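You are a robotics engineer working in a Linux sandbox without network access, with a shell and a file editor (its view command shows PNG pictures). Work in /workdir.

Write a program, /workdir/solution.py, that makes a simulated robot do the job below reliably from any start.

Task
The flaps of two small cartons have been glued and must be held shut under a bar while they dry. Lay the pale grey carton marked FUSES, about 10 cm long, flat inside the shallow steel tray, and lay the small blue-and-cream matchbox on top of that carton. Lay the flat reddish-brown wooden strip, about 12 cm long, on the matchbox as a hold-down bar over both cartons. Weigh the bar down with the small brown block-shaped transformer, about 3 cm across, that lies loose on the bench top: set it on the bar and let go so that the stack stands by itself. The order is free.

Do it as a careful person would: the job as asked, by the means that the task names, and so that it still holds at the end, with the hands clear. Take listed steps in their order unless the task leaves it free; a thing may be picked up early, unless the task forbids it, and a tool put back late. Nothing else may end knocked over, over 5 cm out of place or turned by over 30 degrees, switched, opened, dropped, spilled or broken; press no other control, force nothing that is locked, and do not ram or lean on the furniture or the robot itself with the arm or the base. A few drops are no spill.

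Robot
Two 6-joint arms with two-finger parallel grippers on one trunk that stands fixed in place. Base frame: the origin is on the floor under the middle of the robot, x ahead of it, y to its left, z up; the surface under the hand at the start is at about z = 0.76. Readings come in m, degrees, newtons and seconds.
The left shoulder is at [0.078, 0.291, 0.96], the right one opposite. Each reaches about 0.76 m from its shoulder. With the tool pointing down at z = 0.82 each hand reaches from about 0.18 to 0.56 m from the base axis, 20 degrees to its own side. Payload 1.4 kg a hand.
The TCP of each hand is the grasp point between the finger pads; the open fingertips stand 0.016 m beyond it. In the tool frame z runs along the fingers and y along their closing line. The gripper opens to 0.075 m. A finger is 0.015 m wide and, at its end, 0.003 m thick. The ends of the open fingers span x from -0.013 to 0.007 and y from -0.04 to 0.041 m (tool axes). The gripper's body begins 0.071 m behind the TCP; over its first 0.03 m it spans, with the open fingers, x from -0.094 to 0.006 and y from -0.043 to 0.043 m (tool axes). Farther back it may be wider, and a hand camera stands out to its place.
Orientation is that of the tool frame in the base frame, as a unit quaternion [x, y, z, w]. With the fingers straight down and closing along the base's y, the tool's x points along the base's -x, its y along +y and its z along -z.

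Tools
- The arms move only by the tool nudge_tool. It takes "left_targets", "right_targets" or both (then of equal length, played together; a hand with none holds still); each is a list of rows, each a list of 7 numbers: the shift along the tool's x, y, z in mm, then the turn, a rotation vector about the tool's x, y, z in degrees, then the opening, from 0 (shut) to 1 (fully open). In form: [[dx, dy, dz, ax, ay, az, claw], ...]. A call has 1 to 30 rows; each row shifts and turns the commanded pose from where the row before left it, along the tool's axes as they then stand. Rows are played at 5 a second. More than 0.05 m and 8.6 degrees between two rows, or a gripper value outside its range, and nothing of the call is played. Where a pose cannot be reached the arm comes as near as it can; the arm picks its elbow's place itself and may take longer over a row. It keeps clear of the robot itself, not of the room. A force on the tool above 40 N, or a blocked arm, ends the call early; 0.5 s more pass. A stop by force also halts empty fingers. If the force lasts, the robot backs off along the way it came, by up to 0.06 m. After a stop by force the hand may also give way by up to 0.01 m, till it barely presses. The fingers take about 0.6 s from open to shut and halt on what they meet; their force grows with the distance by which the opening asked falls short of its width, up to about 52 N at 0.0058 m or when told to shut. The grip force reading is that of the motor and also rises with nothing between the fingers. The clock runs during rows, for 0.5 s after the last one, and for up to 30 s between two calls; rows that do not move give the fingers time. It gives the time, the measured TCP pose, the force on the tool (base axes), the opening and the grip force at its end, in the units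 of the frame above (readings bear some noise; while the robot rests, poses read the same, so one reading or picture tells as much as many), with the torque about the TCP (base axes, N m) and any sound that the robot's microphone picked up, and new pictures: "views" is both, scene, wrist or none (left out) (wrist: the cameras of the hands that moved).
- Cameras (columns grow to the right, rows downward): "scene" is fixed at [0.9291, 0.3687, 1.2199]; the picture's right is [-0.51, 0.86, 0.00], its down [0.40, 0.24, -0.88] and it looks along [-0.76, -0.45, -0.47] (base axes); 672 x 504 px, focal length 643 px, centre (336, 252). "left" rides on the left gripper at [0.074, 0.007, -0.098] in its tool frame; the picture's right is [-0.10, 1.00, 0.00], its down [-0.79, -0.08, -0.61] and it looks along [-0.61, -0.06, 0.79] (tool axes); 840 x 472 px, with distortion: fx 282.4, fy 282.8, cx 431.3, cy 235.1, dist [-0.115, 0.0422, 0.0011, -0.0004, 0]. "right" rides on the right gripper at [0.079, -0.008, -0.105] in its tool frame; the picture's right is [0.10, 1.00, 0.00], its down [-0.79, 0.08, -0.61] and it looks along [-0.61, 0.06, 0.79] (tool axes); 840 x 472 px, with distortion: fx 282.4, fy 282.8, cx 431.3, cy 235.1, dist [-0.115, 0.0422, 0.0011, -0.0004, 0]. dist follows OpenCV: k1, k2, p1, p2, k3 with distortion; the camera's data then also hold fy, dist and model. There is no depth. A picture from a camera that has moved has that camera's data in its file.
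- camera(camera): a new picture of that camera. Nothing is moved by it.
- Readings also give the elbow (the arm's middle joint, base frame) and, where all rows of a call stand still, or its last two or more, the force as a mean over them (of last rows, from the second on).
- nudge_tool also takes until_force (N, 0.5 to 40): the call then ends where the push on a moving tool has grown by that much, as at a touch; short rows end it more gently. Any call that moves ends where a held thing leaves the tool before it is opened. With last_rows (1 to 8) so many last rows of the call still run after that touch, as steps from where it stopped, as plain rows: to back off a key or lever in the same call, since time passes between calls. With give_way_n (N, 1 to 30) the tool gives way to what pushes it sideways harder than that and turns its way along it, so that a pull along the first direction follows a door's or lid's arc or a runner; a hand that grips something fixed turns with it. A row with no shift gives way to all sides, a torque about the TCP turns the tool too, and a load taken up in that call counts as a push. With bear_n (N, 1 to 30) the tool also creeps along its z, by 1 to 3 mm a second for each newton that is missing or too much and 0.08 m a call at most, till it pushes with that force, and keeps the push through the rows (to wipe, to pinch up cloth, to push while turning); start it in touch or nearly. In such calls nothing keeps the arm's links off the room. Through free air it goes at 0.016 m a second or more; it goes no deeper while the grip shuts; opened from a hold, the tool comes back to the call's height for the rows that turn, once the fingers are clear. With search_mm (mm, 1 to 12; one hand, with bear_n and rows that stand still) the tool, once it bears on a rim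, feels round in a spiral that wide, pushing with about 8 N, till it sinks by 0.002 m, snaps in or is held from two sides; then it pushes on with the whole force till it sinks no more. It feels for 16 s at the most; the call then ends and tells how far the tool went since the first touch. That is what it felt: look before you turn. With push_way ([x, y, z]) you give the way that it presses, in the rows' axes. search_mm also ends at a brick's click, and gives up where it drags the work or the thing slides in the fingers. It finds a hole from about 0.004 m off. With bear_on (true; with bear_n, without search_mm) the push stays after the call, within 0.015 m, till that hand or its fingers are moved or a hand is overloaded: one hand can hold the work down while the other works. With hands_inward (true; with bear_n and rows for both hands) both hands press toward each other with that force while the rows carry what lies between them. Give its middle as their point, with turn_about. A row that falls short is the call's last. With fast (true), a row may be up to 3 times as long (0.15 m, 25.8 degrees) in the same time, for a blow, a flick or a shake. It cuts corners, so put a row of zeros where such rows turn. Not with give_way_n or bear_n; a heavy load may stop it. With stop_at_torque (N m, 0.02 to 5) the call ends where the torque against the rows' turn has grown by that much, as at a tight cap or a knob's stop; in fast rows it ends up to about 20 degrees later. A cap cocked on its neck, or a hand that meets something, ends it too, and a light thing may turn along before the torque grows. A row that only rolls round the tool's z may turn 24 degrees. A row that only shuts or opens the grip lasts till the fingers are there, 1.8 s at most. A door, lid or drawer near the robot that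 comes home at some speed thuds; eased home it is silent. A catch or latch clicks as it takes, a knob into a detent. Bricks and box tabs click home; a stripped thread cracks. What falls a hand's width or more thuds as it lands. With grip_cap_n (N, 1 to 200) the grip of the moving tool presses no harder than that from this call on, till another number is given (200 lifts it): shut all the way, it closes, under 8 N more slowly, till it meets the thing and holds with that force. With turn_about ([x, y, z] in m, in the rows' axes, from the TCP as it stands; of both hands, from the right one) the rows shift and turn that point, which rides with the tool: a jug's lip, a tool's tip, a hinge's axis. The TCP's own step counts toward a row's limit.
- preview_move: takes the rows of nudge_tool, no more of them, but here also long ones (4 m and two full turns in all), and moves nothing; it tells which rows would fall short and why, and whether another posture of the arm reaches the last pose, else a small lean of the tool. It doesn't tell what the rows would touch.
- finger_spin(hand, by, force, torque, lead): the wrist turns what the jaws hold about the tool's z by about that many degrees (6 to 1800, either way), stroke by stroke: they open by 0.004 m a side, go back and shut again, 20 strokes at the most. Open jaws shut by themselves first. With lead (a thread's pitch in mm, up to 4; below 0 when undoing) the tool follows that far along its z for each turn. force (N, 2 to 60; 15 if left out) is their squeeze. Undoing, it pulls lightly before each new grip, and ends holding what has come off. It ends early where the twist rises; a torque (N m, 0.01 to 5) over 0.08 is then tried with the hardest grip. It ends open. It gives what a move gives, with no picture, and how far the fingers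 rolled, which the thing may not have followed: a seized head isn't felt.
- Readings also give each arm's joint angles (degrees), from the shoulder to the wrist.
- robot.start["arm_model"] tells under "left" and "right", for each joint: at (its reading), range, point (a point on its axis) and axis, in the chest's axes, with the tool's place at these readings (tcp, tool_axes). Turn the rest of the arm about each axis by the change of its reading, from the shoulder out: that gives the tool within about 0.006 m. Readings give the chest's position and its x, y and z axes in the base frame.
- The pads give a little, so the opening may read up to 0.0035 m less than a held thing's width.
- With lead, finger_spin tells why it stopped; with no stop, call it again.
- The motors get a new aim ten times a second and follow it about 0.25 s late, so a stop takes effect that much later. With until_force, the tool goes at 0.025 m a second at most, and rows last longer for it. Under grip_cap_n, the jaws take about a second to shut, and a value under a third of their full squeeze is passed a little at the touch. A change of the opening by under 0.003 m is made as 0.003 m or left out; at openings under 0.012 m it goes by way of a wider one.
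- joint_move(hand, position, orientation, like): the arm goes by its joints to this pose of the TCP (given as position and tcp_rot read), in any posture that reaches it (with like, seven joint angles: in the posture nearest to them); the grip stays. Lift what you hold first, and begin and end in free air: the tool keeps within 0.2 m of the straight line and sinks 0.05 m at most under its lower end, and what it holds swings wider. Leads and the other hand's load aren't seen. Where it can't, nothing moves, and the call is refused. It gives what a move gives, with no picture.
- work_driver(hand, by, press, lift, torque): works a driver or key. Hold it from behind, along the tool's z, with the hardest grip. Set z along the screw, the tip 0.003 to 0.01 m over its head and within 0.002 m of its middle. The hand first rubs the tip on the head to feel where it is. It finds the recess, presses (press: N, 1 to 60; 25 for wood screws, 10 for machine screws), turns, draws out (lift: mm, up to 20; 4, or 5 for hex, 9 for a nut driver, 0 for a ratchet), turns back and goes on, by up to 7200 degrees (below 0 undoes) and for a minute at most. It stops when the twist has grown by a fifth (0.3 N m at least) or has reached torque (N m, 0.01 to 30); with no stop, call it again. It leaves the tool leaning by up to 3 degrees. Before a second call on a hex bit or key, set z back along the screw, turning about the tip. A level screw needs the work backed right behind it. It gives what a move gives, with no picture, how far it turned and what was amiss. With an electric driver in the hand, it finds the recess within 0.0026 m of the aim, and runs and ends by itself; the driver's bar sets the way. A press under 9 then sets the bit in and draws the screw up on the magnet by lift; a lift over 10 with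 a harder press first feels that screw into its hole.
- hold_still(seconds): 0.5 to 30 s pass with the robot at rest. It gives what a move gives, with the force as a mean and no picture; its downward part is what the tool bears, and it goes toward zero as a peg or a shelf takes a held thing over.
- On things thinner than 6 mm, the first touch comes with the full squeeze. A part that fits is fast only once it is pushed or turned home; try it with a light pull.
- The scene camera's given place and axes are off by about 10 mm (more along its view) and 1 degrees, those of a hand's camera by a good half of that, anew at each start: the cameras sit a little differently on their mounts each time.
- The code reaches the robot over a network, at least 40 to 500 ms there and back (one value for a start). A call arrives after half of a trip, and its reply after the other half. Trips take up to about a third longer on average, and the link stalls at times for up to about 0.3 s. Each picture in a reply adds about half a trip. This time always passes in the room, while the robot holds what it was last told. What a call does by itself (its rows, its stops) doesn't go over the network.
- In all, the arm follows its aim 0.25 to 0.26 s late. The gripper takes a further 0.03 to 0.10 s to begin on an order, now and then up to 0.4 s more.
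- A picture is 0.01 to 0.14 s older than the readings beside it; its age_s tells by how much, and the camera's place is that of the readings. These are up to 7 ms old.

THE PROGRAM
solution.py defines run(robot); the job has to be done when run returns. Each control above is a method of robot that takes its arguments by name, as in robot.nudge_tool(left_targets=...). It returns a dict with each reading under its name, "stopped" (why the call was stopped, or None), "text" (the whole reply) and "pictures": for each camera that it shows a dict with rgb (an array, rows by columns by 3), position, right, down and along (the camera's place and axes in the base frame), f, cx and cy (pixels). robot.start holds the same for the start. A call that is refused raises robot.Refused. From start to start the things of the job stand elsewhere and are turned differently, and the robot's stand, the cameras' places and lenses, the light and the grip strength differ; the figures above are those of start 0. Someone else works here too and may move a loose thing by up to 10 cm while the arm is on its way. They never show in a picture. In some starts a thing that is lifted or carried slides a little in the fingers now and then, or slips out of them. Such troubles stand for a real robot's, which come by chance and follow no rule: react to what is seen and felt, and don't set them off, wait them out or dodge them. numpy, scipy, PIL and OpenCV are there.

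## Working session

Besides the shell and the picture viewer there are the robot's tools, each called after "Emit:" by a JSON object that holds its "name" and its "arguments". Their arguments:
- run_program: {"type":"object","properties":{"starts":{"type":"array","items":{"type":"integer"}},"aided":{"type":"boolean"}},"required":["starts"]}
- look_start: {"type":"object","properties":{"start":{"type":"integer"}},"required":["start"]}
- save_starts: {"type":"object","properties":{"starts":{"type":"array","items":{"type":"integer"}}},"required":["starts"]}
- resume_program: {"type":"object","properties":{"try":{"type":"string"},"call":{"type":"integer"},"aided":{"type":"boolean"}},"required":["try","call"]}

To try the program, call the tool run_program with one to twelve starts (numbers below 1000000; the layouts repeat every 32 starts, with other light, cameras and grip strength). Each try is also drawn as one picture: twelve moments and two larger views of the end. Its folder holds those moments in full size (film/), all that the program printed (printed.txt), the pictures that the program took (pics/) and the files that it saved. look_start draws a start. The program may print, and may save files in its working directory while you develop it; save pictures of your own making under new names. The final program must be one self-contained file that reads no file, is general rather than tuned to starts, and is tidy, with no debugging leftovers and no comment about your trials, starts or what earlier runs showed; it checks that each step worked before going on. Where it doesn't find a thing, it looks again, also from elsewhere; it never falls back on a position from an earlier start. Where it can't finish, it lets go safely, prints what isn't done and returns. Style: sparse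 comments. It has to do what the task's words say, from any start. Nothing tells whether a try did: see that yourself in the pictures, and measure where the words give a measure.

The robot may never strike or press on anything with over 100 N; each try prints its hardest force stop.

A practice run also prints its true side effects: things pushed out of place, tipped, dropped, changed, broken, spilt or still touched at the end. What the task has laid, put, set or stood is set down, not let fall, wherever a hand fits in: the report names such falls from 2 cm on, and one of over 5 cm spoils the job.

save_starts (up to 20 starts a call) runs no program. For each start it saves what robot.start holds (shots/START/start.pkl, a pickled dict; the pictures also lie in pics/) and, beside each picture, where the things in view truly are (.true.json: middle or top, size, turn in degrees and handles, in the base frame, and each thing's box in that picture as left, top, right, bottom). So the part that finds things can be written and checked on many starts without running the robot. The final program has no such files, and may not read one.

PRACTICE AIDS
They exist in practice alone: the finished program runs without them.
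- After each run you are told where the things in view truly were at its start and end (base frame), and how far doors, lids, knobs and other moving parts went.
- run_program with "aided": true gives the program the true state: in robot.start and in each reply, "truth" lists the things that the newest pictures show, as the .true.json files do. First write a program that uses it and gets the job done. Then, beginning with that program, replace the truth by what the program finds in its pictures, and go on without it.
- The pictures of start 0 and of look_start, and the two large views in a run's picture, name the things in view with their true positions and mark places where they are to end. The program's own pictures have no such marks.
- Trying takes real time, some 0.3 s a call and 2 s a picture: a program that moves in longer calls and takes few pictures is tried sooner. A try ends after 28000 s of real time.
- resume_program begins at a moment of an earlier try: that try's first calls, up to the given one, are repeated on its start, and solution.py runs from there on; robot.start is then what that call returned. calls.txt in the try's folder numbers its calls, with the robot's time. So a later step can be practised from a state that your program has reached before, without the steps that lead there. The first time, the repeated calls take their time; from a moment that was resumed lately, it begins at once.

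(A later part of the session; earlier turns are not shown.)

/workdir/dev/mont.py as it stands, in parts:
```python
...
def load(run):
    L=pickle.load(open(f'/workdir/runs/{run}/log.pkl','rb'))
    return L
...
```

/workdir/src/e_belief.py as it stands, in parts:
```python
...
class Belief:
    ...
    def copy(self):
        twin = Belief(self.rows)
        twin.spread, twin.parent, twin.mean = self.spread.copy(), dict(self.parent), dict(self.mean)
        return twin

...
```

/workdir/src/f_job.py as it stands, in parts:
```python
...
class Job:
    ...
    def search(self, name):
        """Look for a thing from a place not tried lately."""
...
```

Emit:
{"name": "run_program", "arguments": {"starts": [20,21,22,23,24,25,26,27,28,29,30,31]}}

```text
start 20: the program ran to its end; ended at 344 s after 221 calls; force stops 0; side effects: none; picture: runs/025_start20/film.png
truly, at the start (base frame, m): fuse box middle [0.349, -0.132, 0.775], turned 112.0 degrees; parts tray middle [0.465, -0.036, 0.77], turned -144.0 degrees; matchbox middle [0.248, -0.062, 0.767], turned -74.0 degrees; wooden offcut middle [0.496, 0.244, 0.766], turned -77.0 degrees; small transformer middle [0.594, 0.17, 0.769], turned 45.0 degrees; AA battery middle [0.521, -0.115, 0.767], turned 130.0 degrees; AA battery middle [0.542, -0.094, 0.767], turned 138.0 degrees; dusting brush middle [0.57, -0.264, 0.766], turned 115.0 degrees; anode lead middle [0.493, -0.451, 0.897]; black test button middle [0.636, -0.138, 0.78], slid to -0.0 (shut 0.0, open 0.001); opened television middle [0.458, -0.541, 0.926], turned 78.0 degrees; sprung battery contact middle [0.649, -0.072, 0.785], slid to -0.0 (shut 0.0, open 0.004); battery checker middle [0.643, -0.106, 0.775], turned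 -143.0 degrees; yoke harness middle [0.482, -0.506, 0.867]
truly, at the end (base frame, m): fuse box middle [0.465, -0.036, 0.779], turned 126.0 degrees; parts tray middle [0.465, -0.036, 0.77], turned -144.0 degrees; matchbox middle [0.467, -0.037, 0.801], turned 126.0 degrees; wooden offcut middle [0.465, -0.038, 0.814], turned 36.0 degrees; small transformer middle [0.465, -0.037, 0.829], turned 36.0 degrees
truly, parts that move: black test button slides from 0 (shut) to 1 (open) mm: -0 at the start, -0 to -0 on the way, -0 at the end; sprung battery contact slides from 0 (shut) to 4 (open) mm: -0 at the start, -0 to -0 on the way, -0 at the end; tester switch turns from -10 (shut) to 10 (open) degrees: -10 at the start, -10 to -10 on the way, -10 at the end
Done: the carton, matchbox, strip and transformer stand stacked in the tray.

start 21: the program ran to its end; ended at 344 s after 252 calls; force stops 0; side effects: none; picture: runs/025_start21/film.png
truly, at the start (base frame, m): fuse box middle [0.296, -0.24, 0.775], turned -123.0 degrees; parts tray middle [0.405, -0.014, 0.77], turned -137.0 degrees; matchbox middle [0.307, 0.042, 0.767], turned -168.0 degrees; wooden offcut middle [0.449, 0.148, 0.766], turned -83.0 degrees; small transformer middle [0.559, 0.134, 0.769], turned 45.0 degrees; AA battery middle [0.486, -0.15, 0.767], turned 130.0 degrees; AA battery middle [0.507, -0.129, 0.767], turned 138.0 degrees; dusting brush middle [0.535, -0.3, 0.766], turned 115.0 degrees; battery checker middle [0.608, -0.142, 0.775], turned -143.0 degrees
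truly, at the end (base frame, m): fuse box middle [0.406, -0.013, 0.779], turned -47.0 degrees; parts tray middle [0.405, -0.013, 0.77], turned -137.0 degrees; matchbox middle [0.404, -0.014, 0.801], turned 134.0 degrees; wooden offcut middle [0.404, -0.014, 0.814], turned -136.0 degrees; small transformer middle [0.406, -0.013, 0.829], turned 29.0 degrees
truly, parts that move: sprung battery contact slides from 0 (shut) to 4 (open) mm: -0 at the start, -0 to -0 on the way, -0 at the end; black test button slides from 0 (shut) to 1 (open) mm: -0 at the start, -0 to -0 on the way, -0 at the end; tester switch turns from -10 (shut) to 10 (open) degrees: -10 at the start, -10 to -10 on the way, -10 at the end
Trying again: the right arm stopped: stopped in row 5 (right hand): the held thing left the tool; the commanded pose is now the measured one
Done: the carton, matchbox, strip and transformer stand stacked in the tray.

start 22: the program ran to its end; ended at 349 s after 218 calls; force stops 0; side effects: none; picture: runs/025_start22/film.png
truly, at the start (base frame, m): fuse box middle [0.496, -0.185, 0.775], turned 36.0 degrees; parts tray middle [0.578, -0.025, 0.77], turned 30.0 degrees; matchbox middle [0.401, 0.003, 0.767], turned -1.0 degrees; wooden offcut middle [0.578, 0.179, 0.766], turned 33.0 degrees; small transformer middle [0.665, 0.099, 0.769], turned 45.0 degrees; opened television middle [0.529, -0.611, 0.926], turned 78.0 degrees; anode lead middle [0.564, -0.522, 0.897]; yoke harness middle [0.553, -0.577, 0.867]; TV main board middle [0.608, -0.528, 0.807], turned 78.0 degrees; neck board harness middle [0.63, -0.62, 0.874]; dusting brush middle [0.641, -0.335, 0.766], turned 115.0 degrees
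truly, at the end (base frame, m): fuse box middle [0.579, -0.023, 0.779], turned 121.0 degrees; parts tray middle [0.578, -0.025, 0.77], turned 30.0 degrees; matchbox middle [0.579, -0.024, 0.801], turned -60.0 degrees; wooden offcut middle [0.577, -0.022, 0.814], turned -29.0 degrees; small transformer middle [0.577, -0.019, 0.829], turned 61.0 degrees
truly, parts that move: sprung battery contact slides from 0 (shut) to 4 (open) mm: -0 at the start, -0 to -0 on the way, -0 at the end; black test button slides from 0 (shut) to 1 (open) mm: -0 at the start, -0 to -0 on the way, -0 at the end; tester switch turns from -10 (shut) to 10 (open) degrees: -10 at the start, -10 to -10 on the way, -10 at the end
Done: the carton, matchbox, strip and transformer stand stacked in the tray.

start 23: the program ran to its end; ended at 385 s after 238 calls; force stops 0; side effects: none; picture: runs/025_start23/film.png
truly, at the start (base frame, m): fuse box middle [0.255, -0.128, 0.775], turned -174.0 degrees; parts tray middle [0.515, 0.027, 0.77], turned -146.0 degrees; matchbox middle [0.284, 0.032, 0.767], turned -94.0 degrees; wooden offcut middle [0.498, 0.237, 0.766], turned -106.0 degrees; small transformer middle [0.594, 0.17, 0.769], turned 45.0 degrees; AA battery middle [0.521, -0.115, 0.767], turned 130.0 degrees; AA battery middle [0.542, -0.094, 0.767], turned 138.0 degrees; dusting brush middle [0.57, -0.264, 0.766], turned 115.0 degrees; black test button middle [0.636, -0.138, 0.78], slid to -0.0 (shut 0.0, open 0.001); sprung battery contact middle [0.649, -0.072, 0.785], slid to -0.0 (shut 0.0, open 0.004); battery checker middle [0.643, -0.106, 0.775], turned -143.0 degrees; anode lead middle [0.493, -0.451, 0.897]; opened television middle [0.458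, -0.541, 0.926], turned 78.0 degrees
truly, at the end (base frame, m): fuse box middle [0.517, 0.027, 0.779], turned 125.0 degrees; parts tray middle [0.515, 0.027, 0.77], turned -146.0 degrees; matchbox middle [0.517, 0.03, 0.801], turned 125.0 degrees; wooden offcut middle [0.516, 0.031, 0.814], turned -145.0 degrees; small transformer middle [0.517, 0.031, 0.829], turned 35.0 degrees
truly, parts that move: black test button slides from 0 (shut) to 1 (open) mm: -0 at the start, -0 to -0 on the way, -0 at the end; sprung battery contact slides from 0 (shut) to 4 (open) mm: -0 at the start, -0 to -0 on the way, -0 at the end; tester switch turns from -10 (shut) to 10 (open) degrees: -10 at the start, -10 to -10 on the way, -10 at the end
Trying again: the right arm stopped: stopped in row 8 (right hand): the held thing left the tool; the commanded pose is now the measured one
Done: the carton, matchbox, strip and transformer stand stacked in the tray.

start 24: the program ran to its end; ended at 376 s after 258 calls; force stops 0; side effects: none; picture: runs/025_start24/film.png
truly, at the start (base frame, m): fuse box middle [0.286, -0.165, 0.775], turned 102.0 degrees; parts tray middle [0.543, 0.032, 0.77], turned 59.0 degrees; matchbox middle [0.388, 0.044, 0.767], turned -155.0 degrees; wooden offcut middle [0.554, 0.2, 0.766], turned -69.0 degrees; small transformer middle [0.629, 0.134, 0.769], turned 45.0 degrees; AA battery middle [0.556, -0.15, 0.767], turned 130.0 degrees; AA battery middle [0.577, -0.129, 0.767], turned 138.0 degrees; dusting brush middle [0.606, -0.3, 0.766], turned 115.0 degrees; sprung battery contact middle [0.684, -0.107, 0.785], slid to -0.0 (shut 0.0, open 0.004); battery checker middle [0.679, -0.142, 0.775], turned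 -143.0 degrees
truly, at the end (base frame, m): fuse box middle [0.544, 0.037, 0.779], turned -32.0 degrees; parts tray middle [0.542, 0.032, 0.77], turned 59.0 degrees; matchbox middle [0.543, 0.037, 0.801], turned 149.0 degrees; wooden offcut middle [0.542, 0.039, 0.814], turned -77.0 degrees; small transformer middle [0.543, 0.04, 0.829], turned 13.0 degrees
truly, parts that move: sprung battery contact slides from 0 (shut) to 4 (open) mm: -0 at the start, -0 to -0 on the way, -0 at the end; tester switch turns from -10 (shut) to 10 (open) degrees: -10 at the start, -10 to -10 on the way, -10 at the end; black test button slides from 0 (shut) to 1 (open) mm: -0 at the start, -0 to -0 on the way, -0 at the end
Done: the carton, matchbox, strip and transformer stand stacked in the tray.

start 25: the program ran to its end; ended at 489 s after 270 calls; force stops 0; side effects: none; picture: runs/025_start25/film.png
truly, at the start (base frame, m): fuse box middle [0.274, -0.137, 0.775], turned -86.0 degrees; parts tray middle [0.572, -0.047, 0.77], turned 26.0 degrees; matchbox middle [0.35, 0.005, 0.767], turned 22.0 degrees; wooden offcut middle [0.44, 0.105, 0.766], turned -78.0 degrees; small transformer middle [0.594, 0.099, 0.769], turned 45.0 degrees; AA battery middle [0.521, -0.186, 0.767], turned 130.0 degrees; AA battery middle [0.542, -0.164, 0.767], turned 138.0 degrees; dusting brush middle [0.57, -0.335, 0.766], turned 115.0 degrees; battery checker middle [0.643, -0.177, 0.775], turned -143.0 degrees
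truly, at the end (base frame, m): fuse box middle [0.573, -0.048, 0.779], turned 116.0 degrees; parts tray middle [0.572, -0.047, 0.77], turned 26.0 degrees; matchbox middle [0.573, -0.049, 0.801], turned -63.0 degrees; wooden offcut middle [0.574, -0.049, 0.814], turned -154.0 degrees; small transformer middle [0.57, -0.045, 0.829], turned 57.0 degrees
truly, parts that move: black test button slides from 0 (shut) to 1 (open) mm: -0 at the start, -0 to -0 on the way, -0 at the end; sprung battery contact slides from 0 (shut) to 4 (open) mm: -0 at the start, -0 to -0 on the way, -0 at the end; tester switch turns from -10 (shut) to 10 (open) degrees: -10 at the start, -10 to -10 on the way, -10 at the end
Done: the carton, matchbox, strip and transformer stand stacked in the tray.

start 26: the program ran to its end; ended at 312 s after 215 calls; force stops 0; side effects: none; picture: runs/025_start26/film.png
truly, at the start (base frame, m): fuse box middle [0.31, -0.19, 0.775], turned -30.0 degrees; parts tray middle [0.376, -0.05, 0.77], turned -124.0 degrees; matchbox middle [0.225, -0.048, 0.767], turned -176.0 degrees; wooden offcut middle [0.443, 0.052, 0.766], turned -43.0 degrees; small transformer middle [0.523, 0.099, 0.769], turned 45.0 degrees; AA battery middle [0.45, -0.186, 0.767], turned 130.0 degrees; AA battery middle [0.471, -0.164, 0.767], turned 138.0 degrees; black test button middle [0.565, -0.209, 0.78], slid to -0.0 (shut 0.0, open 0.001); sprung battery contact middle [0.578, -0.143, 0.785], slid to -0.0 (shut 0.0, open 0.004); dusting brush middle [0.499, -0.335, 0.766], turned 115.0 degrees; battery checker middle [0.573, -0.177, 0.775], turned -143.0 degrees; solder reel middle [0.644, -0.331, 0.773], turned 5.0 degrees; anode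 lead middle [0.422, -0.521, 0.897]; brass wool tip cleaner middle [0.711, -0.265, 0.773], turned 45.0 degrees; yoke harness middle [0.411, -0.577, 0.867]; ribbon connector middle [0.587, -0.487, 0.769], turned 122.0 degrees
truly, at the end (base frame, m): fuse box middle [0.376, -0.049, 0.779], turned -35.0 degrees; parts tray middle [0.376, -0.05, 0.77], turned -124.0 degrees; matchbox middle [0.372, -0.048, 0.801], turned 146.0 degrees; wooden offcut middle [0.371, -0.047, 0.814], turned 56.0 degrees; small transformer middle [0.368, -0.05, 0.829], turned -124.0 degrees
truly, parts that move: black test button slides from 0 (shut) to 1 (open) mm: -0 at the start, -0 to -0 on the way, -0 at the end; sprung battery contact slides from 0 (shut) to 4 (open) mm: -0 at the start, -0 to -0 on the way, -0 at the end; tester switch turns from -10 (shut) to 10 (open) degrees: -10 at the start, -10 to -10 on the way, -10 at the end
Trying again: things have moved since the step was planned
Done: the carton, matchbox, strip and transformer stand stacked in the tray.

start 27: the program ran to its end; ended at 283 s after 201 calls; force stops 0; side effects: none; picture: runs/025_start27/film.png
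truly, at the start (base frame, m): fuse box middle [0.27, -0.226, 0.775], turned 136.0 degrees; parts tray middle [0.458, -0.102, 0.77], turned -127.0 degrees; matchbox middle [0.249, -0.055, 0.767], turned 52.0 degrees; wooden offcut middle [0.457, 0.129, 0.766], turned 36.0 degrees; small transformer middle [0.559, 0.064, 0.769], turned 45.0 degrees; AA battery middle [0.486, -0.221, 0.767], turned 130.0 degrees; AA battery middle [0.507, -0.2, 0.767], turned 138.0 degrees; sprung battery contact middle [0.614, -0.178, 0.785], slid to -0.0 (shut 0.0, open 0.004); black test button middle [0.601, -0.244, 0.78], slid to -0.0 (shut 0.0, open 0.001); dusting brush middle [0.535, -0.371, 0.766], turned 115.0 degrees; battery checker middle [0.608, -0.212, 0.775], turned -143.0 degrees; anode lead middle [0.458, -0.557, 0.897]; solder reel middle [0.679, -0.367, 0.773], turned 5.0 degrees; brass wool tip cleaner middle [0.746, -0.301, 0.773], turned 45.0 degrees
truly, at the end (base frame, m): fuse box middle [0.459, -0.1, 0.779], turned 144.0 degrees; parts tray middle [0.458, -0.102, 0.77], turned -127.0 degrees; matchbox middle [0.455, -0.099, 0.801], turned -36.0 degrees; wooden offcut middle [0.455, -0.099, 0.814], turned 53.0 degrees; small transformer middle [0.454, -0.095, 0.829], turned 53.0 degrees
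truly, parts that move: sprung battery contact slides from 0 (shut) to 4 (open) mm: -0 at the start, -0 to -0 on the way, -0 at the end; black test button slides from 0 (shut) to 1 (open) mm: -0 at the start, -0 to -0 on the way, -0 at the end; tester switch turns from -10 (shut) to 10 (open) degrees: -10 at the start, -10 to -10 on the way, -10 at the end
Done: the carton, matchbox, strip and transformer stand stacked in the tray.

start 28: the program ran to its end; ended at 377 s after 226 calls; force stops 0; side effects: none; picture: runs/025_start28/film.png
truly, at the start (base frame, m): fuse box middle [0.355, -0.222, 0.775], turned 32.0 degrees; parts tray middle [0.508, -0.115, 0.77], turned -119.0 degrees; matchbox middle [0.385, -0.023, 0.767], turned 95.0 degrees; wooden offcut middle [0.509, 0.113, 0.766], turned 162.0 degrees; small transformer middle [0.629, 0.064, 0.769], turned 45.0 degrees; AA battery middle [0.556, -0.221, 0.767], turned 130.0 degrees; AA battery middle [0.577, -0.2, 0.767], turned 138.0 degrees; dusting brush middle [0.606, -0.371, 0.766], turned 115.0 degrees; sprung battery contact middle [0.684, -0.178, 0.785], slid to -0.0 (shut 0.0, open 0.004); black test button middle [0.671, -0.244, 0.78], slid to -0.0 (shut 0.0, open 0.001); battery checker middle [0.679, -0.212, 0.775], turned -143.0 degrees
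truly, at the end (base frame, m): fuse box middle [0.516, -0.119, 0.779], turned 151.0 degrees; parts tray middle [0.508, -0.115, 0.77], turned -119.0 degrees; matchbox middle [0.514, -0.117, 0.801], turned 150.0 degrees; wooden offcut middle [0.514, -0.116, 0.814], turned 121.0 degrees; small transformer middle [0.514, -0.115, 0.829], turned 30.0 degrees
truly, parts that move: sprung battery contact slides from 0 (shut) to 4 (open) mm: -0 at the start, -0 to -0 on the way, -0 at the end; black test button slides from 0 (shut) to 1 (open) mm: -0 at the start, -0 to -0 on the way, -0 at the end; tester switch turns from -10 (shut) to 10 (open) degrees: -10 at the start, -10 to -10 on the way, -10 at the end
Done: the carton, matchbox, strip and transformer stand stacked in the tray.

start 29: the program ran to its end; ended at 414 s after 270 calls; force stops 0; side effects: none; picture: runs/025_start29/film.png
truly, at the start (base frame, m): fuse box middle [0.298, -0.18, 0.775], turned 80.0 degrees; parts tray middle [0.624, -0.064, 0.77], turned 50.0 degrees; matchbox middle [0.417, -0.12, 0.767], turned -130.0 degrees; wooden offcut middle [0.426, 0.016, 0.766], turned -180.0 degrees; small transformer middle [0.629, 0.064, 0.769], turned 45.0 degrees; AA battery middle [0.556, -0.221, 0.767], turned 130.0 degrees; AA battery middle [0.577, -0.2, 0.767], turned 138.0 degrees; dusting brush middle [0.606, -0.371, 0.766], turned 115.0 degrees; sprung battery contact middle [0.684, -0.178, 0.785], slid to -0.0 (shut 0.0, open 0.004); battery checker middle [0.679, -0.212, 0.775], turned -143.0 degrees; anode lead middle [0.528, -0.557, 0.897]; opened television middle [0.493, -0.647, 0.926], turned 78.0 degrees; yoke harness middle [0.517, -0.612, 0.867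]
truly, at the end (base frame, m): fuse box middle [0.626, -0.065, 0.779], turned -40.0 degrees; parts tray middle [0.624, -0.064, 0.77], turned 50.0 degrees; matchbox middle [0.625, -0.066, 0.801], turned -41.0 degrees; wooden offcut middle [0.624, -0.066, 0.814], turned -131.0 degrees; small transformer middle [0.624, -0.064, 0.829], turned 52.0 degrees
truly, parts that move: sprung battery contact slides from 0 (shut) to 4 (open) mm: -0 at the start, -0 to -0 on the way, -0 at the end; black test button slides from 0 (shut) to 1 (open) mm: -0 at the start, -0 to -0 on the way, -0 at the end; tester switch turns from -10 (shut) to 10 (open) degrees: -10 at the start, -10 to -10 on the way, -10 at the end
Trying again: things have moved since the step was planned
Done: the carton, matchbox, strip and transformer stand stacked in the tray.

start 30: the program ran to its end; ended at 1111 s after 572 calls; force stops 0; side effects: parts tray was pushed out of place; picture: runs/025_start30/film.png
truly, at the start (base frame, m): fuse box middle [0.417, -0.137, 0.775], turned -133.0 degrees; parts tray middle [0.519, -0.037, 0.77], turned -44.0 degrees; matchbox middle [0.302, 0.008, 0.767], turned 155.0 degrees; wooden offcut middle [0.441, 0.031, 0.766], turned -142.0 degrees; small transformer middle [0.594, 0.099, 0.769], turned 45.0 degrees; AA battery middle [0.521, -0.186, 0.767], turned 130.0 degrees; AA battery middle [0.542, -0.164, 0.767], turned 138.0 degrees; dusting brush middle [0.57, -0.335, 0.766], turned 115.0 degrees; sprung battery contact middle [0.649, -0.143, 0.785], slid to -0.0 (shut 0.0, open 0.004); black test button middle [0.636, -0.209, 0.78], slid to -0.0 (shut 0.0, open 0.001); battery checker middle [0.643, -0.177, 0.775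], turned -143.0 degrees
truly, at the end (base frame, m): fuse box middle [0.411, -0.093, 0.779], turned 71.0 degrees; parts tray middle [0.412, -0.094, 0.77], turned -18.0 degrees; matchbox middle [0.412, -0.093, 0.801], turned -109.0 degrees; wooden offcut middle [0.411, -0.092, 0.814], turned -19.0 degrees; small transformer middle [0.41, -0.093, 0.829], turned 70.0 degrees
truly, parts that move: sprung battery contact slides from 0 (shut) to 4 (open) mm: -0 at the start, -0 to -0 on the way, -0 at the end; black test button slides from 0 (shut) to 1 (open) mm: -0 at the start, -0 to -0 on the way, -0 at the end; tester switch turns from -10 (shut) to 10 (open) degrees: -10 at the start, -10 to -10 on the way, -10 at the end
Trying again: things have moved since the step was planned
Trying again: the left arm stopped: stopped in row 5 (left hand): the held thing left the tool; the commanded pose is now the measured one
Trying again: the strip is not where it was
Trying again: the tray is not where it was
Done: the carton, matchbox, strip and transformer stand stacked in the tray.

start 31: the program ran to its end; ended at 382 s after 249 calls; force stops 0; side effects: none; picture: runs/025_start31/film.png
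truly, at the start (base frame, m): fuse box middle [0.346, -0.236, 0.775], turned -54.0 degrees; parts tray middle [0.513, -0.02, 0.77], turned 137.0 degrees; matchbox middle [0.266, -0.079, 0.767], turned -100.0 degrees; wooden offcut middle [0.367, 0.039, 0.766], turned 123.0 degrees; small transformer middle [0.594, 0.099, 0.769], turned 45.0 degrees; AA battery middle [0.521, -0.186, 0.767], turned 130.0 degrees; AA battery middle [0.542, -0.164, 0.767], turned 138.0 degrees; dusting brush middle [0.57, -0.335, 0.766], turned 115.0 degrees; black test button middle [0.636, -0.209, 0.78], slid to -0.0 (shut 0.0, open 0.001); sprung battery contact middle [0.649, -0.143, 0.785], slid to -0.0 (shut 0.0, open 0.004); battery checker middle [0.643, -0.177, 0.775], turned -143.0 degrees; anode lead middle [0.493, -0.522, 0.897]; solder reel middle [0.714, -0.331, 0.773], turned 5.0 degrees; opened television middle [0.458, -0.611, 0.926], turned 78.0 degrees; yoke harness middle [0.482, -0.577, 0.867]
truly, at the end (base frame, m): fuse box middle [0.516, -0.02, 0.779], turned 52.0 degrees; parts tray middle [0.514, -0.02, 0.77], turned 137.0 degrees; matchbox middle [0.517, -0.02, 0.801], turned -128.0 degrees; wooden offcut middle [0.517, -0.018, 0.814], turned 142.0 degrees; small transformer middle [0.517, -0.017, 0.829], turned 52.0 degrees
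truly, parts that move: black test button slides from 0 (shut) to 1 (open) mm: -0 at the start, -0 to -0 on the way, -0 at the end; sprung battery contact slides from 0 (shut) to 4 (open) mm: -0 at the start, -0 to -0 on the way, -0 at the end; tester switch turns from -10 (shut) to 10 (open) degrees: -10 at the start, -10 to -10 on the way, -10 at the end
Trying again: the left arm stopped: stopped in row 5 (left hand): the held thing left the tool; the commanded pose is now the measured one
Done: the carton, matchbox, strip and transformer stand stacked in the tray.
```

View /workdir/runs/025_start30/film.png

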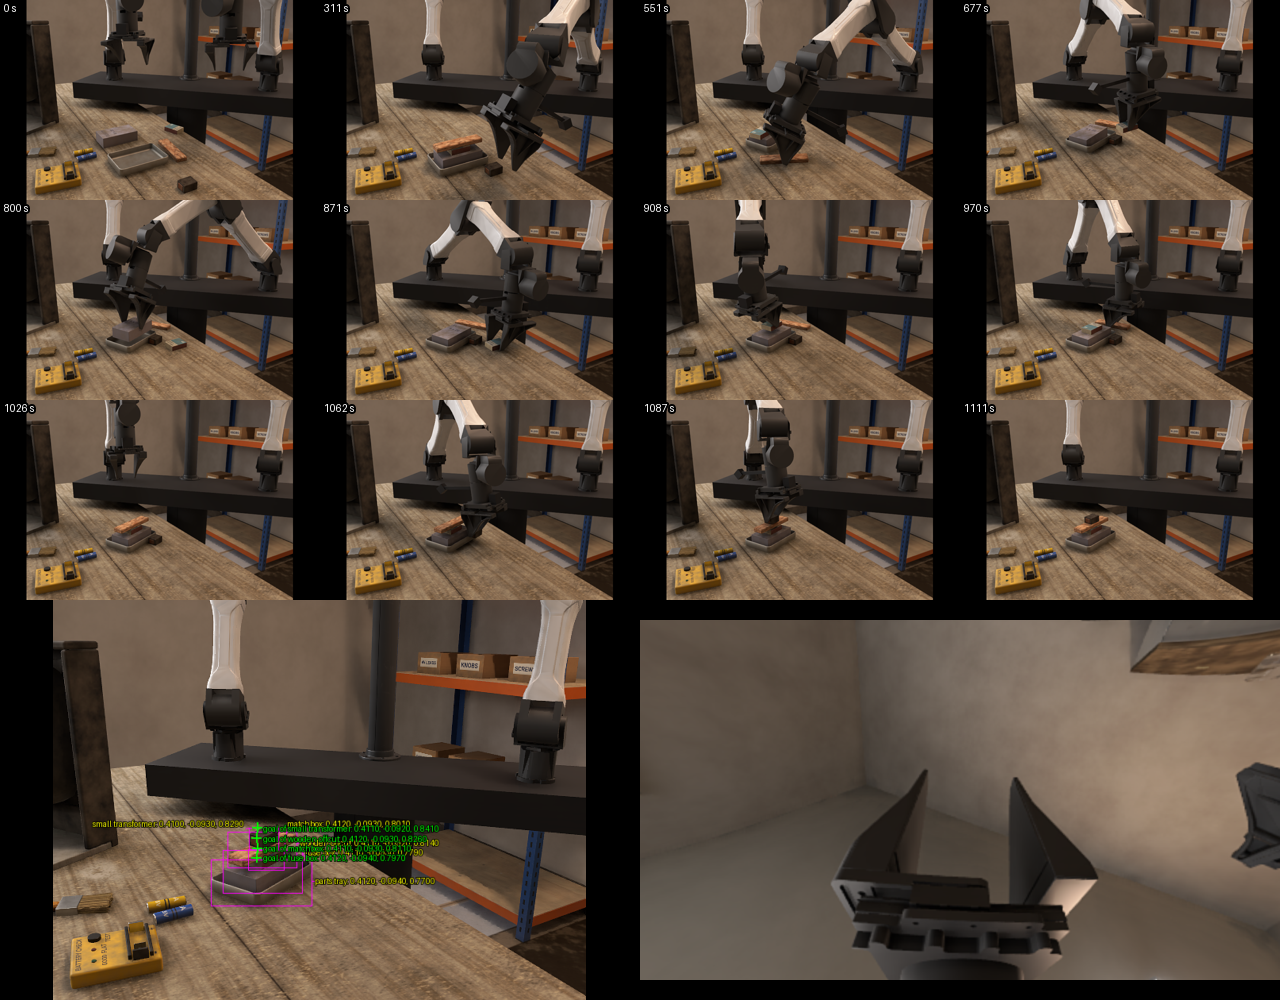

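```bash
cd /workdir/runs/025_start30; ls; ls pics | wc -l; ls pics | head -5; head -c 600 calls.txt
```

```text
calls.txt
film
film.png
pics
printed.txt
solution.py
438
000_left.json
000_left.png
000_right.json
000_right.png
000_scene.json
1 4.4 s nudge_tool
2 7.5 s nudge_tool
3 9.0 s hold_still
4 9.4 s camera
5 10.2 s camera
6 19.2 s nudge_tool
7 24.3 s nudge_tool
8 25.7 s hold_still
9 26.2 s camera
10 26.9 s camera
11 32.7 s nudge_tool
12 34.0 s joint_move
13 35.4 s hold_still
14 36.0 s camera
15 36.7 s camera
16 42.0 s nudge_tool
17 43.5 s hold_still
18 44.1 s camera
19 44.9 s camera
20 49.8 s nudge_tool
21 51.3 s hold_still
22 51.9 s camera
23 52.6 s camera
24 57.1 s nudge_tool
25 59.3 s nudge_tool
26 60.8 s nudge_tool
27 62.4 s nudge_tool
28 63.8 s nudge_tool
29 65.3 s hold_still
30 65.7 s camera
31 66.5 s camera
32 70.4 s 
```

```bash
cd /workdir/runs/025_start30; cat > /workdir/dev/seq.py <<'EOF'
import sys,glob,cv2,numpy as np,re
run,a,b,cam=sys.argv[1],int(sys.argv[2]),int(sys.argv[3]),sys.argv[4]
fs=sorted(f for f in glob.glob(f'/workdir/runs/{run}/pics/*.png') if re.search(cam,f.split('/')[-1]) and a<=int(f.split('/')[-1][:3])<=b)
ims=[]
for f in fs[::int(sys.argv[5]) if len(sys.argv)>5 else 1]:
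    im=cv2.imread(f);im=(255*(im/255.)**.7).astype(np.uint8)
    im=im[200:500,130:530] if 'scene' in f else cv2.resize(im[:,105:735],(400,300),interpolation=cv2.INTER_AREA)
    im=im.copy();cv2.putText(im,f.split('/')[-1][:-4],(3,14),0,.5,(0,255,255),1);ims.append(im)
while len(ims)%4: ims.append(ims[0]*0)
cv2.imwrite('/workdir/out/a.png',np.vstack([np.hstack(ims[i:i+4]) for i in range(0,len(ims),4)]))
EOF
awk '$2>290 && $2<560 {printf "%s:%s:%s ", $1,int($2),substr($4,1,4)}' calls.txt; echo; ls pics | grep png | sed -n '60,130p' | tr '\n' ' '
```

```text
147:290:came 148:293:nudg 149:294:nudg 150:297:nudg 151:299:nudg 152:301:hold 153:301:came 154:302:came 155:307:nudg 156:308:join 157:310:hold 158:310:came 159:311:came 160:315:nudg 161:317:join 162:318:hold 163:319:came 164:319:came 165:323:nudg 166:324:join 167:326:hold 168:326:came 169:327:came 170:332:nudg 171:334:hold 172:334:came 173:335:came 174:339:nudg 175:341:nudg 176:343:nudg 177:344:nudg 178:346:hold 179:346:came 180:347:came 181:351:nudg 182:353:nudg 183:355:hold 184:355:came 185:356:came 186:361:nudg 187:363:nudg 188:364:nudg 189:366:join 190:367:hold 191:368:came 192:368:came 193:377:nudg 194:378:join 195:380:hold 196:380:came 197:381:came 198:386:nudg 199:387:hold 200:388:came 201:388:came 202:392:nudg 203:394:nudg 204:396:nudg 205:398:nudg 206:399:nudg 207:400:hold 208:401:came 209:402:came 210:409:nudg 211:411:nudg 212:413:hold 213:414:came 214:414:came 215:420:nudg 216:422:hold 217:422:came 218:423:came 219:429:nudg 220:430:join 221:432:hold 222:432:came 223:433:came 224:439:nudg 225:440:hold 226:440:came 227:441:came 228:446:nudg 229:448:hold 230:448:came 231:449:came 232:453:nudg 233:455:hold 234:455:came 235:456:came 236:460:nudg 237:462:nudg 238:463:nudg 239:465:hold 240:465:came 241:466:came 242:469:nudg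 243:470:nudg 244:473:nudg 245:476:nudg 246:477:hold 247:478:came 248:479:came 249:483:nudg 250:484:join 251:486:hold 252:486:came 253:487:came 254:491:nudg 255:492:join 256:493:hold 257:494:came 258:495:came 259:509:nudg 260:510:hold 261:511:came 262:512:came 263:516:nudg 264:518:join 265:519:hold 266:520:came 267:520:came 268:526:nudg 269:528:hold 270:528:came 271:529:came 272:534:nudg 273:536:hold 274:536:came 275:537:came 276:541:nudg 277:543:nudg 278:545:nudg 279:547:nudg 280:548:nudg 281:549:hold 282:550:came 283:551:came 284:554:nudg 285:556:nudg 286:558:hold 287:558:came 288:559:came 
177_left.png 178_scene.png 182_left.png 183_scene.png 187_left.png 188_scene.png 191_left.png 192_scene.png 198_left.png 199_scene.png 203_left.png 204_scene.png 210_left.png 211_scene.png 215_left.png 216_scene.png 219_left.png 220_scene.png 227_left.png 228_scene.png 232_left.png 233_scene.png 236_left.png 237_scene.png 241_left.png 242_scene.png 245_left.png 246_scene.png 249_left.png 250_scene.png 253_left.png 254_scene.png 259_left.png 260_scene.png 266_left.png 267_scene.png 271_left.png 272_scene.png 276_left.png 277_scene.png 280_left.png 281_scene.png 285_left.png 286_scene.png 289_left.png 290_scene.png 293_left.png 294_scene.png 301_left.png 302_scene.png 306_left.png 307_scene.png 311_left.png 312_scene.png 315_left.png 316_scene.png 319_left.png 320_scene.png 325_left.png 326_scene.png 332_left.png 333_scene.png 338_right.png 339_scene.png 342_right.png 343_scene.png 346_right.png 347_scene.png 353_right.png 354_scene.png 358_right.png 
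```

```bash
cd /workdir; python dev/seq.py 025_start30 172 233 scene
```

```text
(no output)
```

View /workdir/out/a.png

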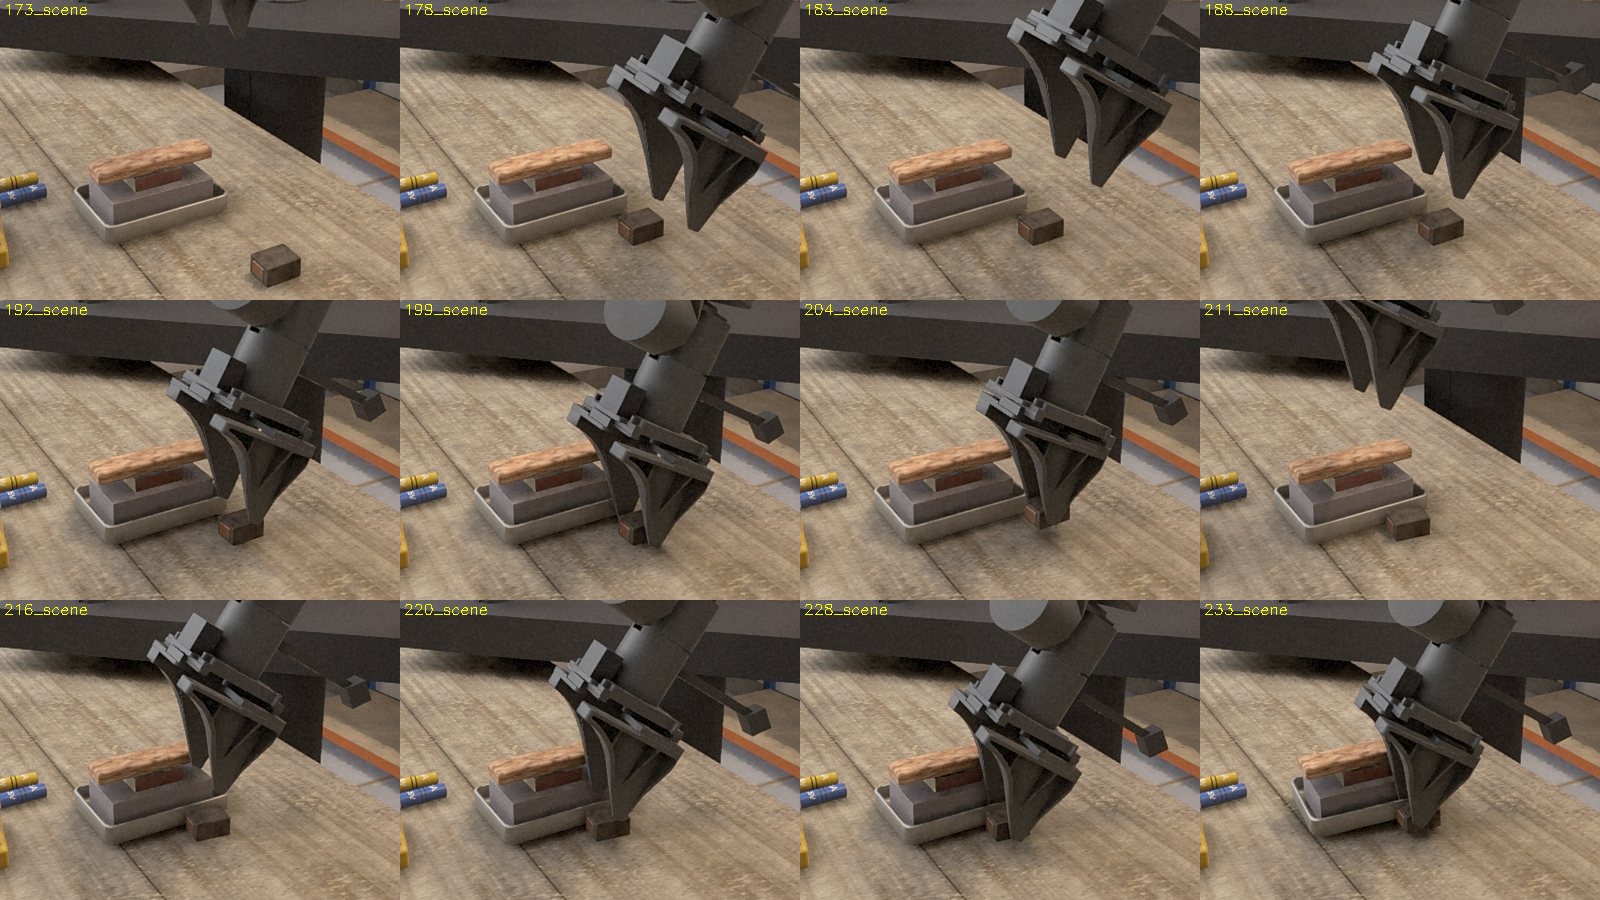

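```bash
cd /workdir; python dev/seq.py 025_start30 215 267 "scene|left" ; cp out/a.png out/b.png; python - <<'EOF'
import cv2,numpy as np
ims=[]
for n in ('219','227','232','236'):
    im=cv2.imread(f'/workdir/runs/025_start30/pics/{n}_left.png');im=(255*(im/255.)**.6).astype(np.uint8)
    ims.append(cv2.resize(im[90:330,270:590],None,fx=2,fy=2,interpolation=cv2.INTER_CUBIC))
cv2.imwrite('/workdir/out/a.png',np.vstack([np.hstack(ims[:2]),np.hstack(ims[2:])]))
EOF
python dev/seq.py 025_start30 233 281 scene; mv out/a.png out/b.png; python - <<'EOF'
import cv2,numpy as np
ims=[]
for n in ('219','227','232','236'):
    im=cv2.imread(f'/workdir/runs/025_start30/pics/{n}_left.png');im=(255*(im/255.)**.6).astype(np.uint8)
    ims.append(cv2.resize(im[90:330,270:590],None,fx=2,fy=2,interpolation=cv2.INTER_CUBIC))
cv2.imwrite('/workdir/out/a.png',np.vstack([np.hstack(ims[:2]),np.hstack(ims[2:])]))
EOF
```

```text
(no output)
```

View /workdir/out/a.png

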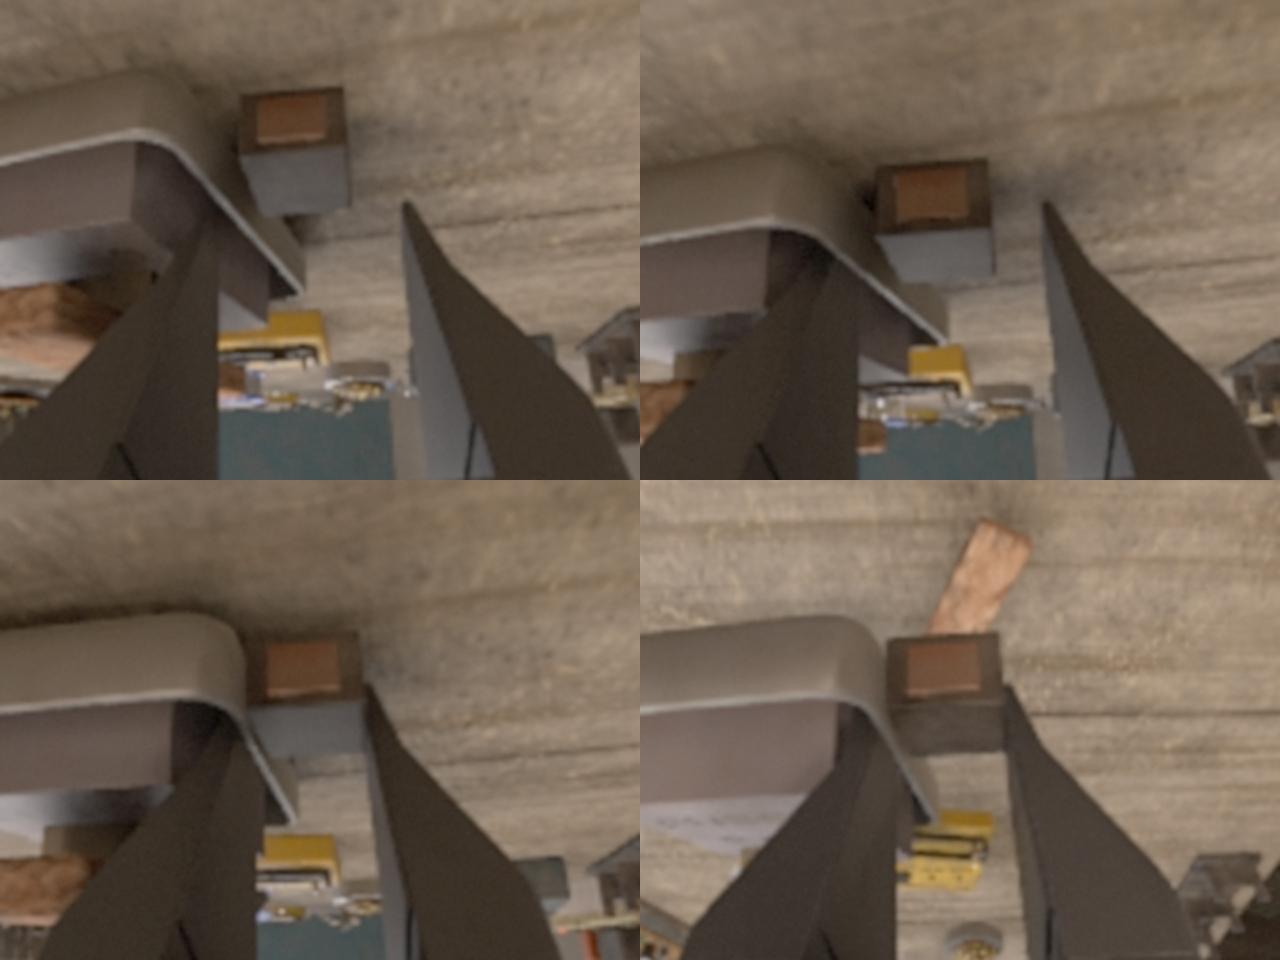

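View /workdir/out/b.png

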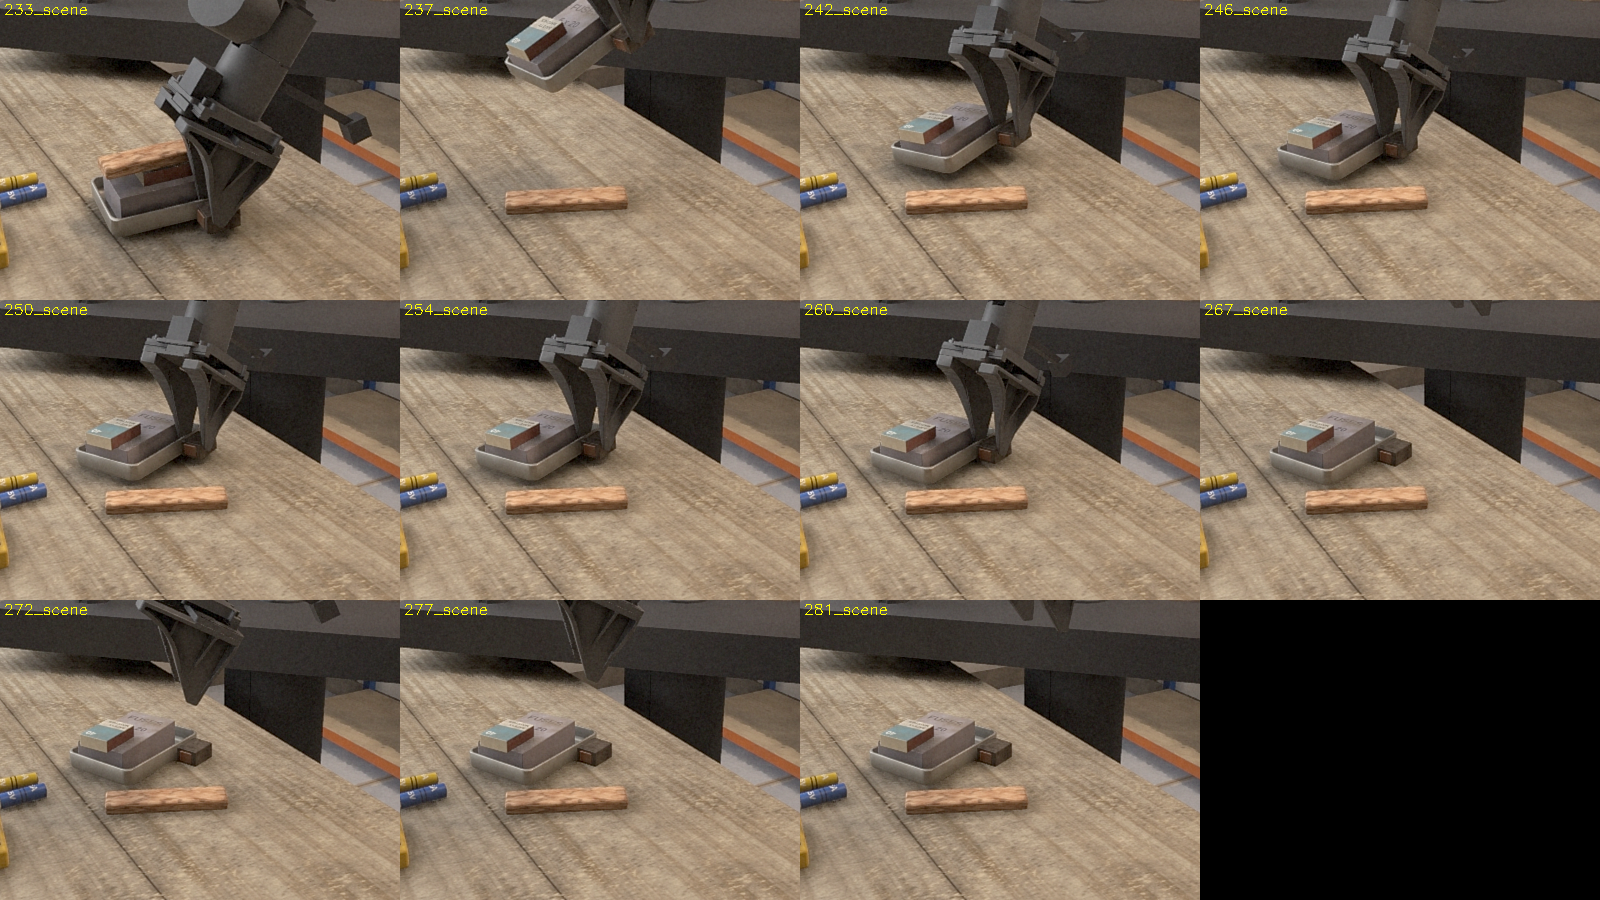

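```bash
cd /workdir; python - <<'EOF'
import re,glob,collections,numpy as np
D=collections.defaultdict(list)
for f in sorted(glob.glob('runs/0[12]*/o.txt')):
    if int(f[5:8])<17: continue
    w=n=None;first=False
    for l in open(f):
        m=re.search(r'#\d+ take (\w+)',l)
        if m: n=m[1];first=True
        m=re.search(r'plan .* w ([\d.]+)',l)
        if m: w=float(m[1])
        m=re.search(r'holds .* gap ([\d.]+)',l)
        if m and first: D[n,w].append((round((float(m[1])-w)*1e3,1),f[5:-6]));first=False
for k,v in sorted(D.items()):
    a=np.array([x[0] for x in v]);print(k,len(a),'min %.1f med %.1f max %.1f sd %.2f'%(a.min(),np.median(a),a.max(),a.std()),sorted(v)[-3:])
EOF
cat runs/025_start30/pics/232_left.json | head -c 900
```

```text
('carton', 0.06) 86 min -0.9 med -0.4 max 2.5 sd 0.34 [(-0.1, '023_start106'), (0.0, '018_start39'), (2.5, '023_start129')]
('matchbox', 0.036) 56 min -0.9 med -0.6 max -0.5 sd 0.10 [(-0.5, '022_start111'), (-0.5, '023_start129'), (-0.5, '023_start132')]
('matchbox', 0.05) 28 min -0.8 med -0.6 max -0.3 sd 0.11 [(-0.4, '022_start107'), (-0.4, '023_start106'), (-0.3, '022_start110')]
('strip', 0.03) 85 min -1.0 med -0.6 max -0.4 sd 0.13 [(-0.4, '019_start46'), (-0.4, '020_start78'), (-0.4, '021_start96')]
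('transformer', 0.018) 2 min -0.6 med -0.5 max -0.4 sd 0.10 [(-0.6, '023_start115'), (-0.4, '023_start132')]
('transformer', 0.026) 78 min -1.0 med -0.6 max -0.4 sd 0.10 [(-0.5, '024_start136'), (-0.5, '024_start137'), (-0.4, '022_start110')]
('transformer', 0.036) 14 min -0.9 med -0.6 max -0.4 sd 0.13 [(-0.5, '022_start113'), (-0.5, '023_start129'), (-0.4, '019_start49')]
{"position": [0.4669, 0.131, 0.8373], "right": [0.863, 0.4984, 0.0827], "down": [0.063, -0.2684, 0.9612], "along": [0.5013, -0.8244, -0.263], "f": 282.4, "cx": 431.3, "cy": 235.1, "fy": 282.8, "dist": [-0.115, 0.0422, 0.0011, -0.0004, 0], "model": "radial", "age_s": 0.03}
```

```bash
cd /workdir; python - <<'EOF'
import re,glob,collections,numpy as np,pickle
D=collections.defaultdict(list)
for f in sorted(glob.glob('runs/0[12]*/mov.pkl')):
    if int(f[5:8])<17: continue
    M=pickle.load(open(f,'rb'))
    for a,b in zip(M,M[1:]):
        if b['tag'].startswith('take') and a['tag']==b['tag'] and a['arm']==b['arm'] and np.allclose(a['told'],b['told']) and a['gap']-b['gap']>.004:
            w=min((.06,.05,.036,.03,.026,.018),key=lambda w:abs(w-b['gap']))
            D[b['tag'],w].append((round((b['gap']-w)*1e3,1),f[5:-8]))
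for k,v in sorted(D.items()):
    a=np.array([x[0] for x in v]);print(k,len(a),'min %.1f med %.1f max %.1f sd %.2f'%(a.min(),np.median(a),a.max(),a.std()),sorted(v)[-4:])
EOF
```

```text
('take carton', 0.06) 87 min -0.6 med -0.4 max 2.5 sd 0.33 [(-0.2, '022_start110'), (-0.1, '023_start106'), (0.0, '018_start39'), (2.5, '023_start129')]
('take matchbox', 0.036) 56 min -0.8 med -0.6 max -0.3 sd 0.11 [(-0.5, '022_start111'), (-0.5, '023_start129'), (-0.5, '023_start132'), (-0.3, '020_start79')]
('take matchbox', 0.05) 28 min -0.8 med -0.6 max -0.3 sd 0.12 [(-0.4, '018_start45'), (-0.4, '022_start107'), (-0.4, '023_start106'), (-0.3, '022_start110')]
('take strip', 0.03) 91 min -1.0 med -0.6 max -0.4 sd 0.13 [(-0.5, '022_start111'), (-0.4, '019_start46'), (-0.4, '020_start78'), (-0.4, '021_start96')]
('take transformer', 0.018) 2 min -0.6 med -0.5 max -0.4 sd 0.10 [(-0.6, '023_start115'), (-0.4, '023_start132')]
('take transformer', 0.026) 79 min -0.8 med -0.6 max -0.4 sd 0.09 [(-0.5, '024_start136'), (-0.5, '024_start137'), (-0.4, '022_start110'), (-0.4, '023_start132')]
('take transformer', 0.036) 14 min -0.8 med -0.6 max -0.4 sd 0.10 [(-0.5, '017_start32'), (-0.5, '022_start113'), (-0.5, '023_start129'), (-0.4, '019_start49')]
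```

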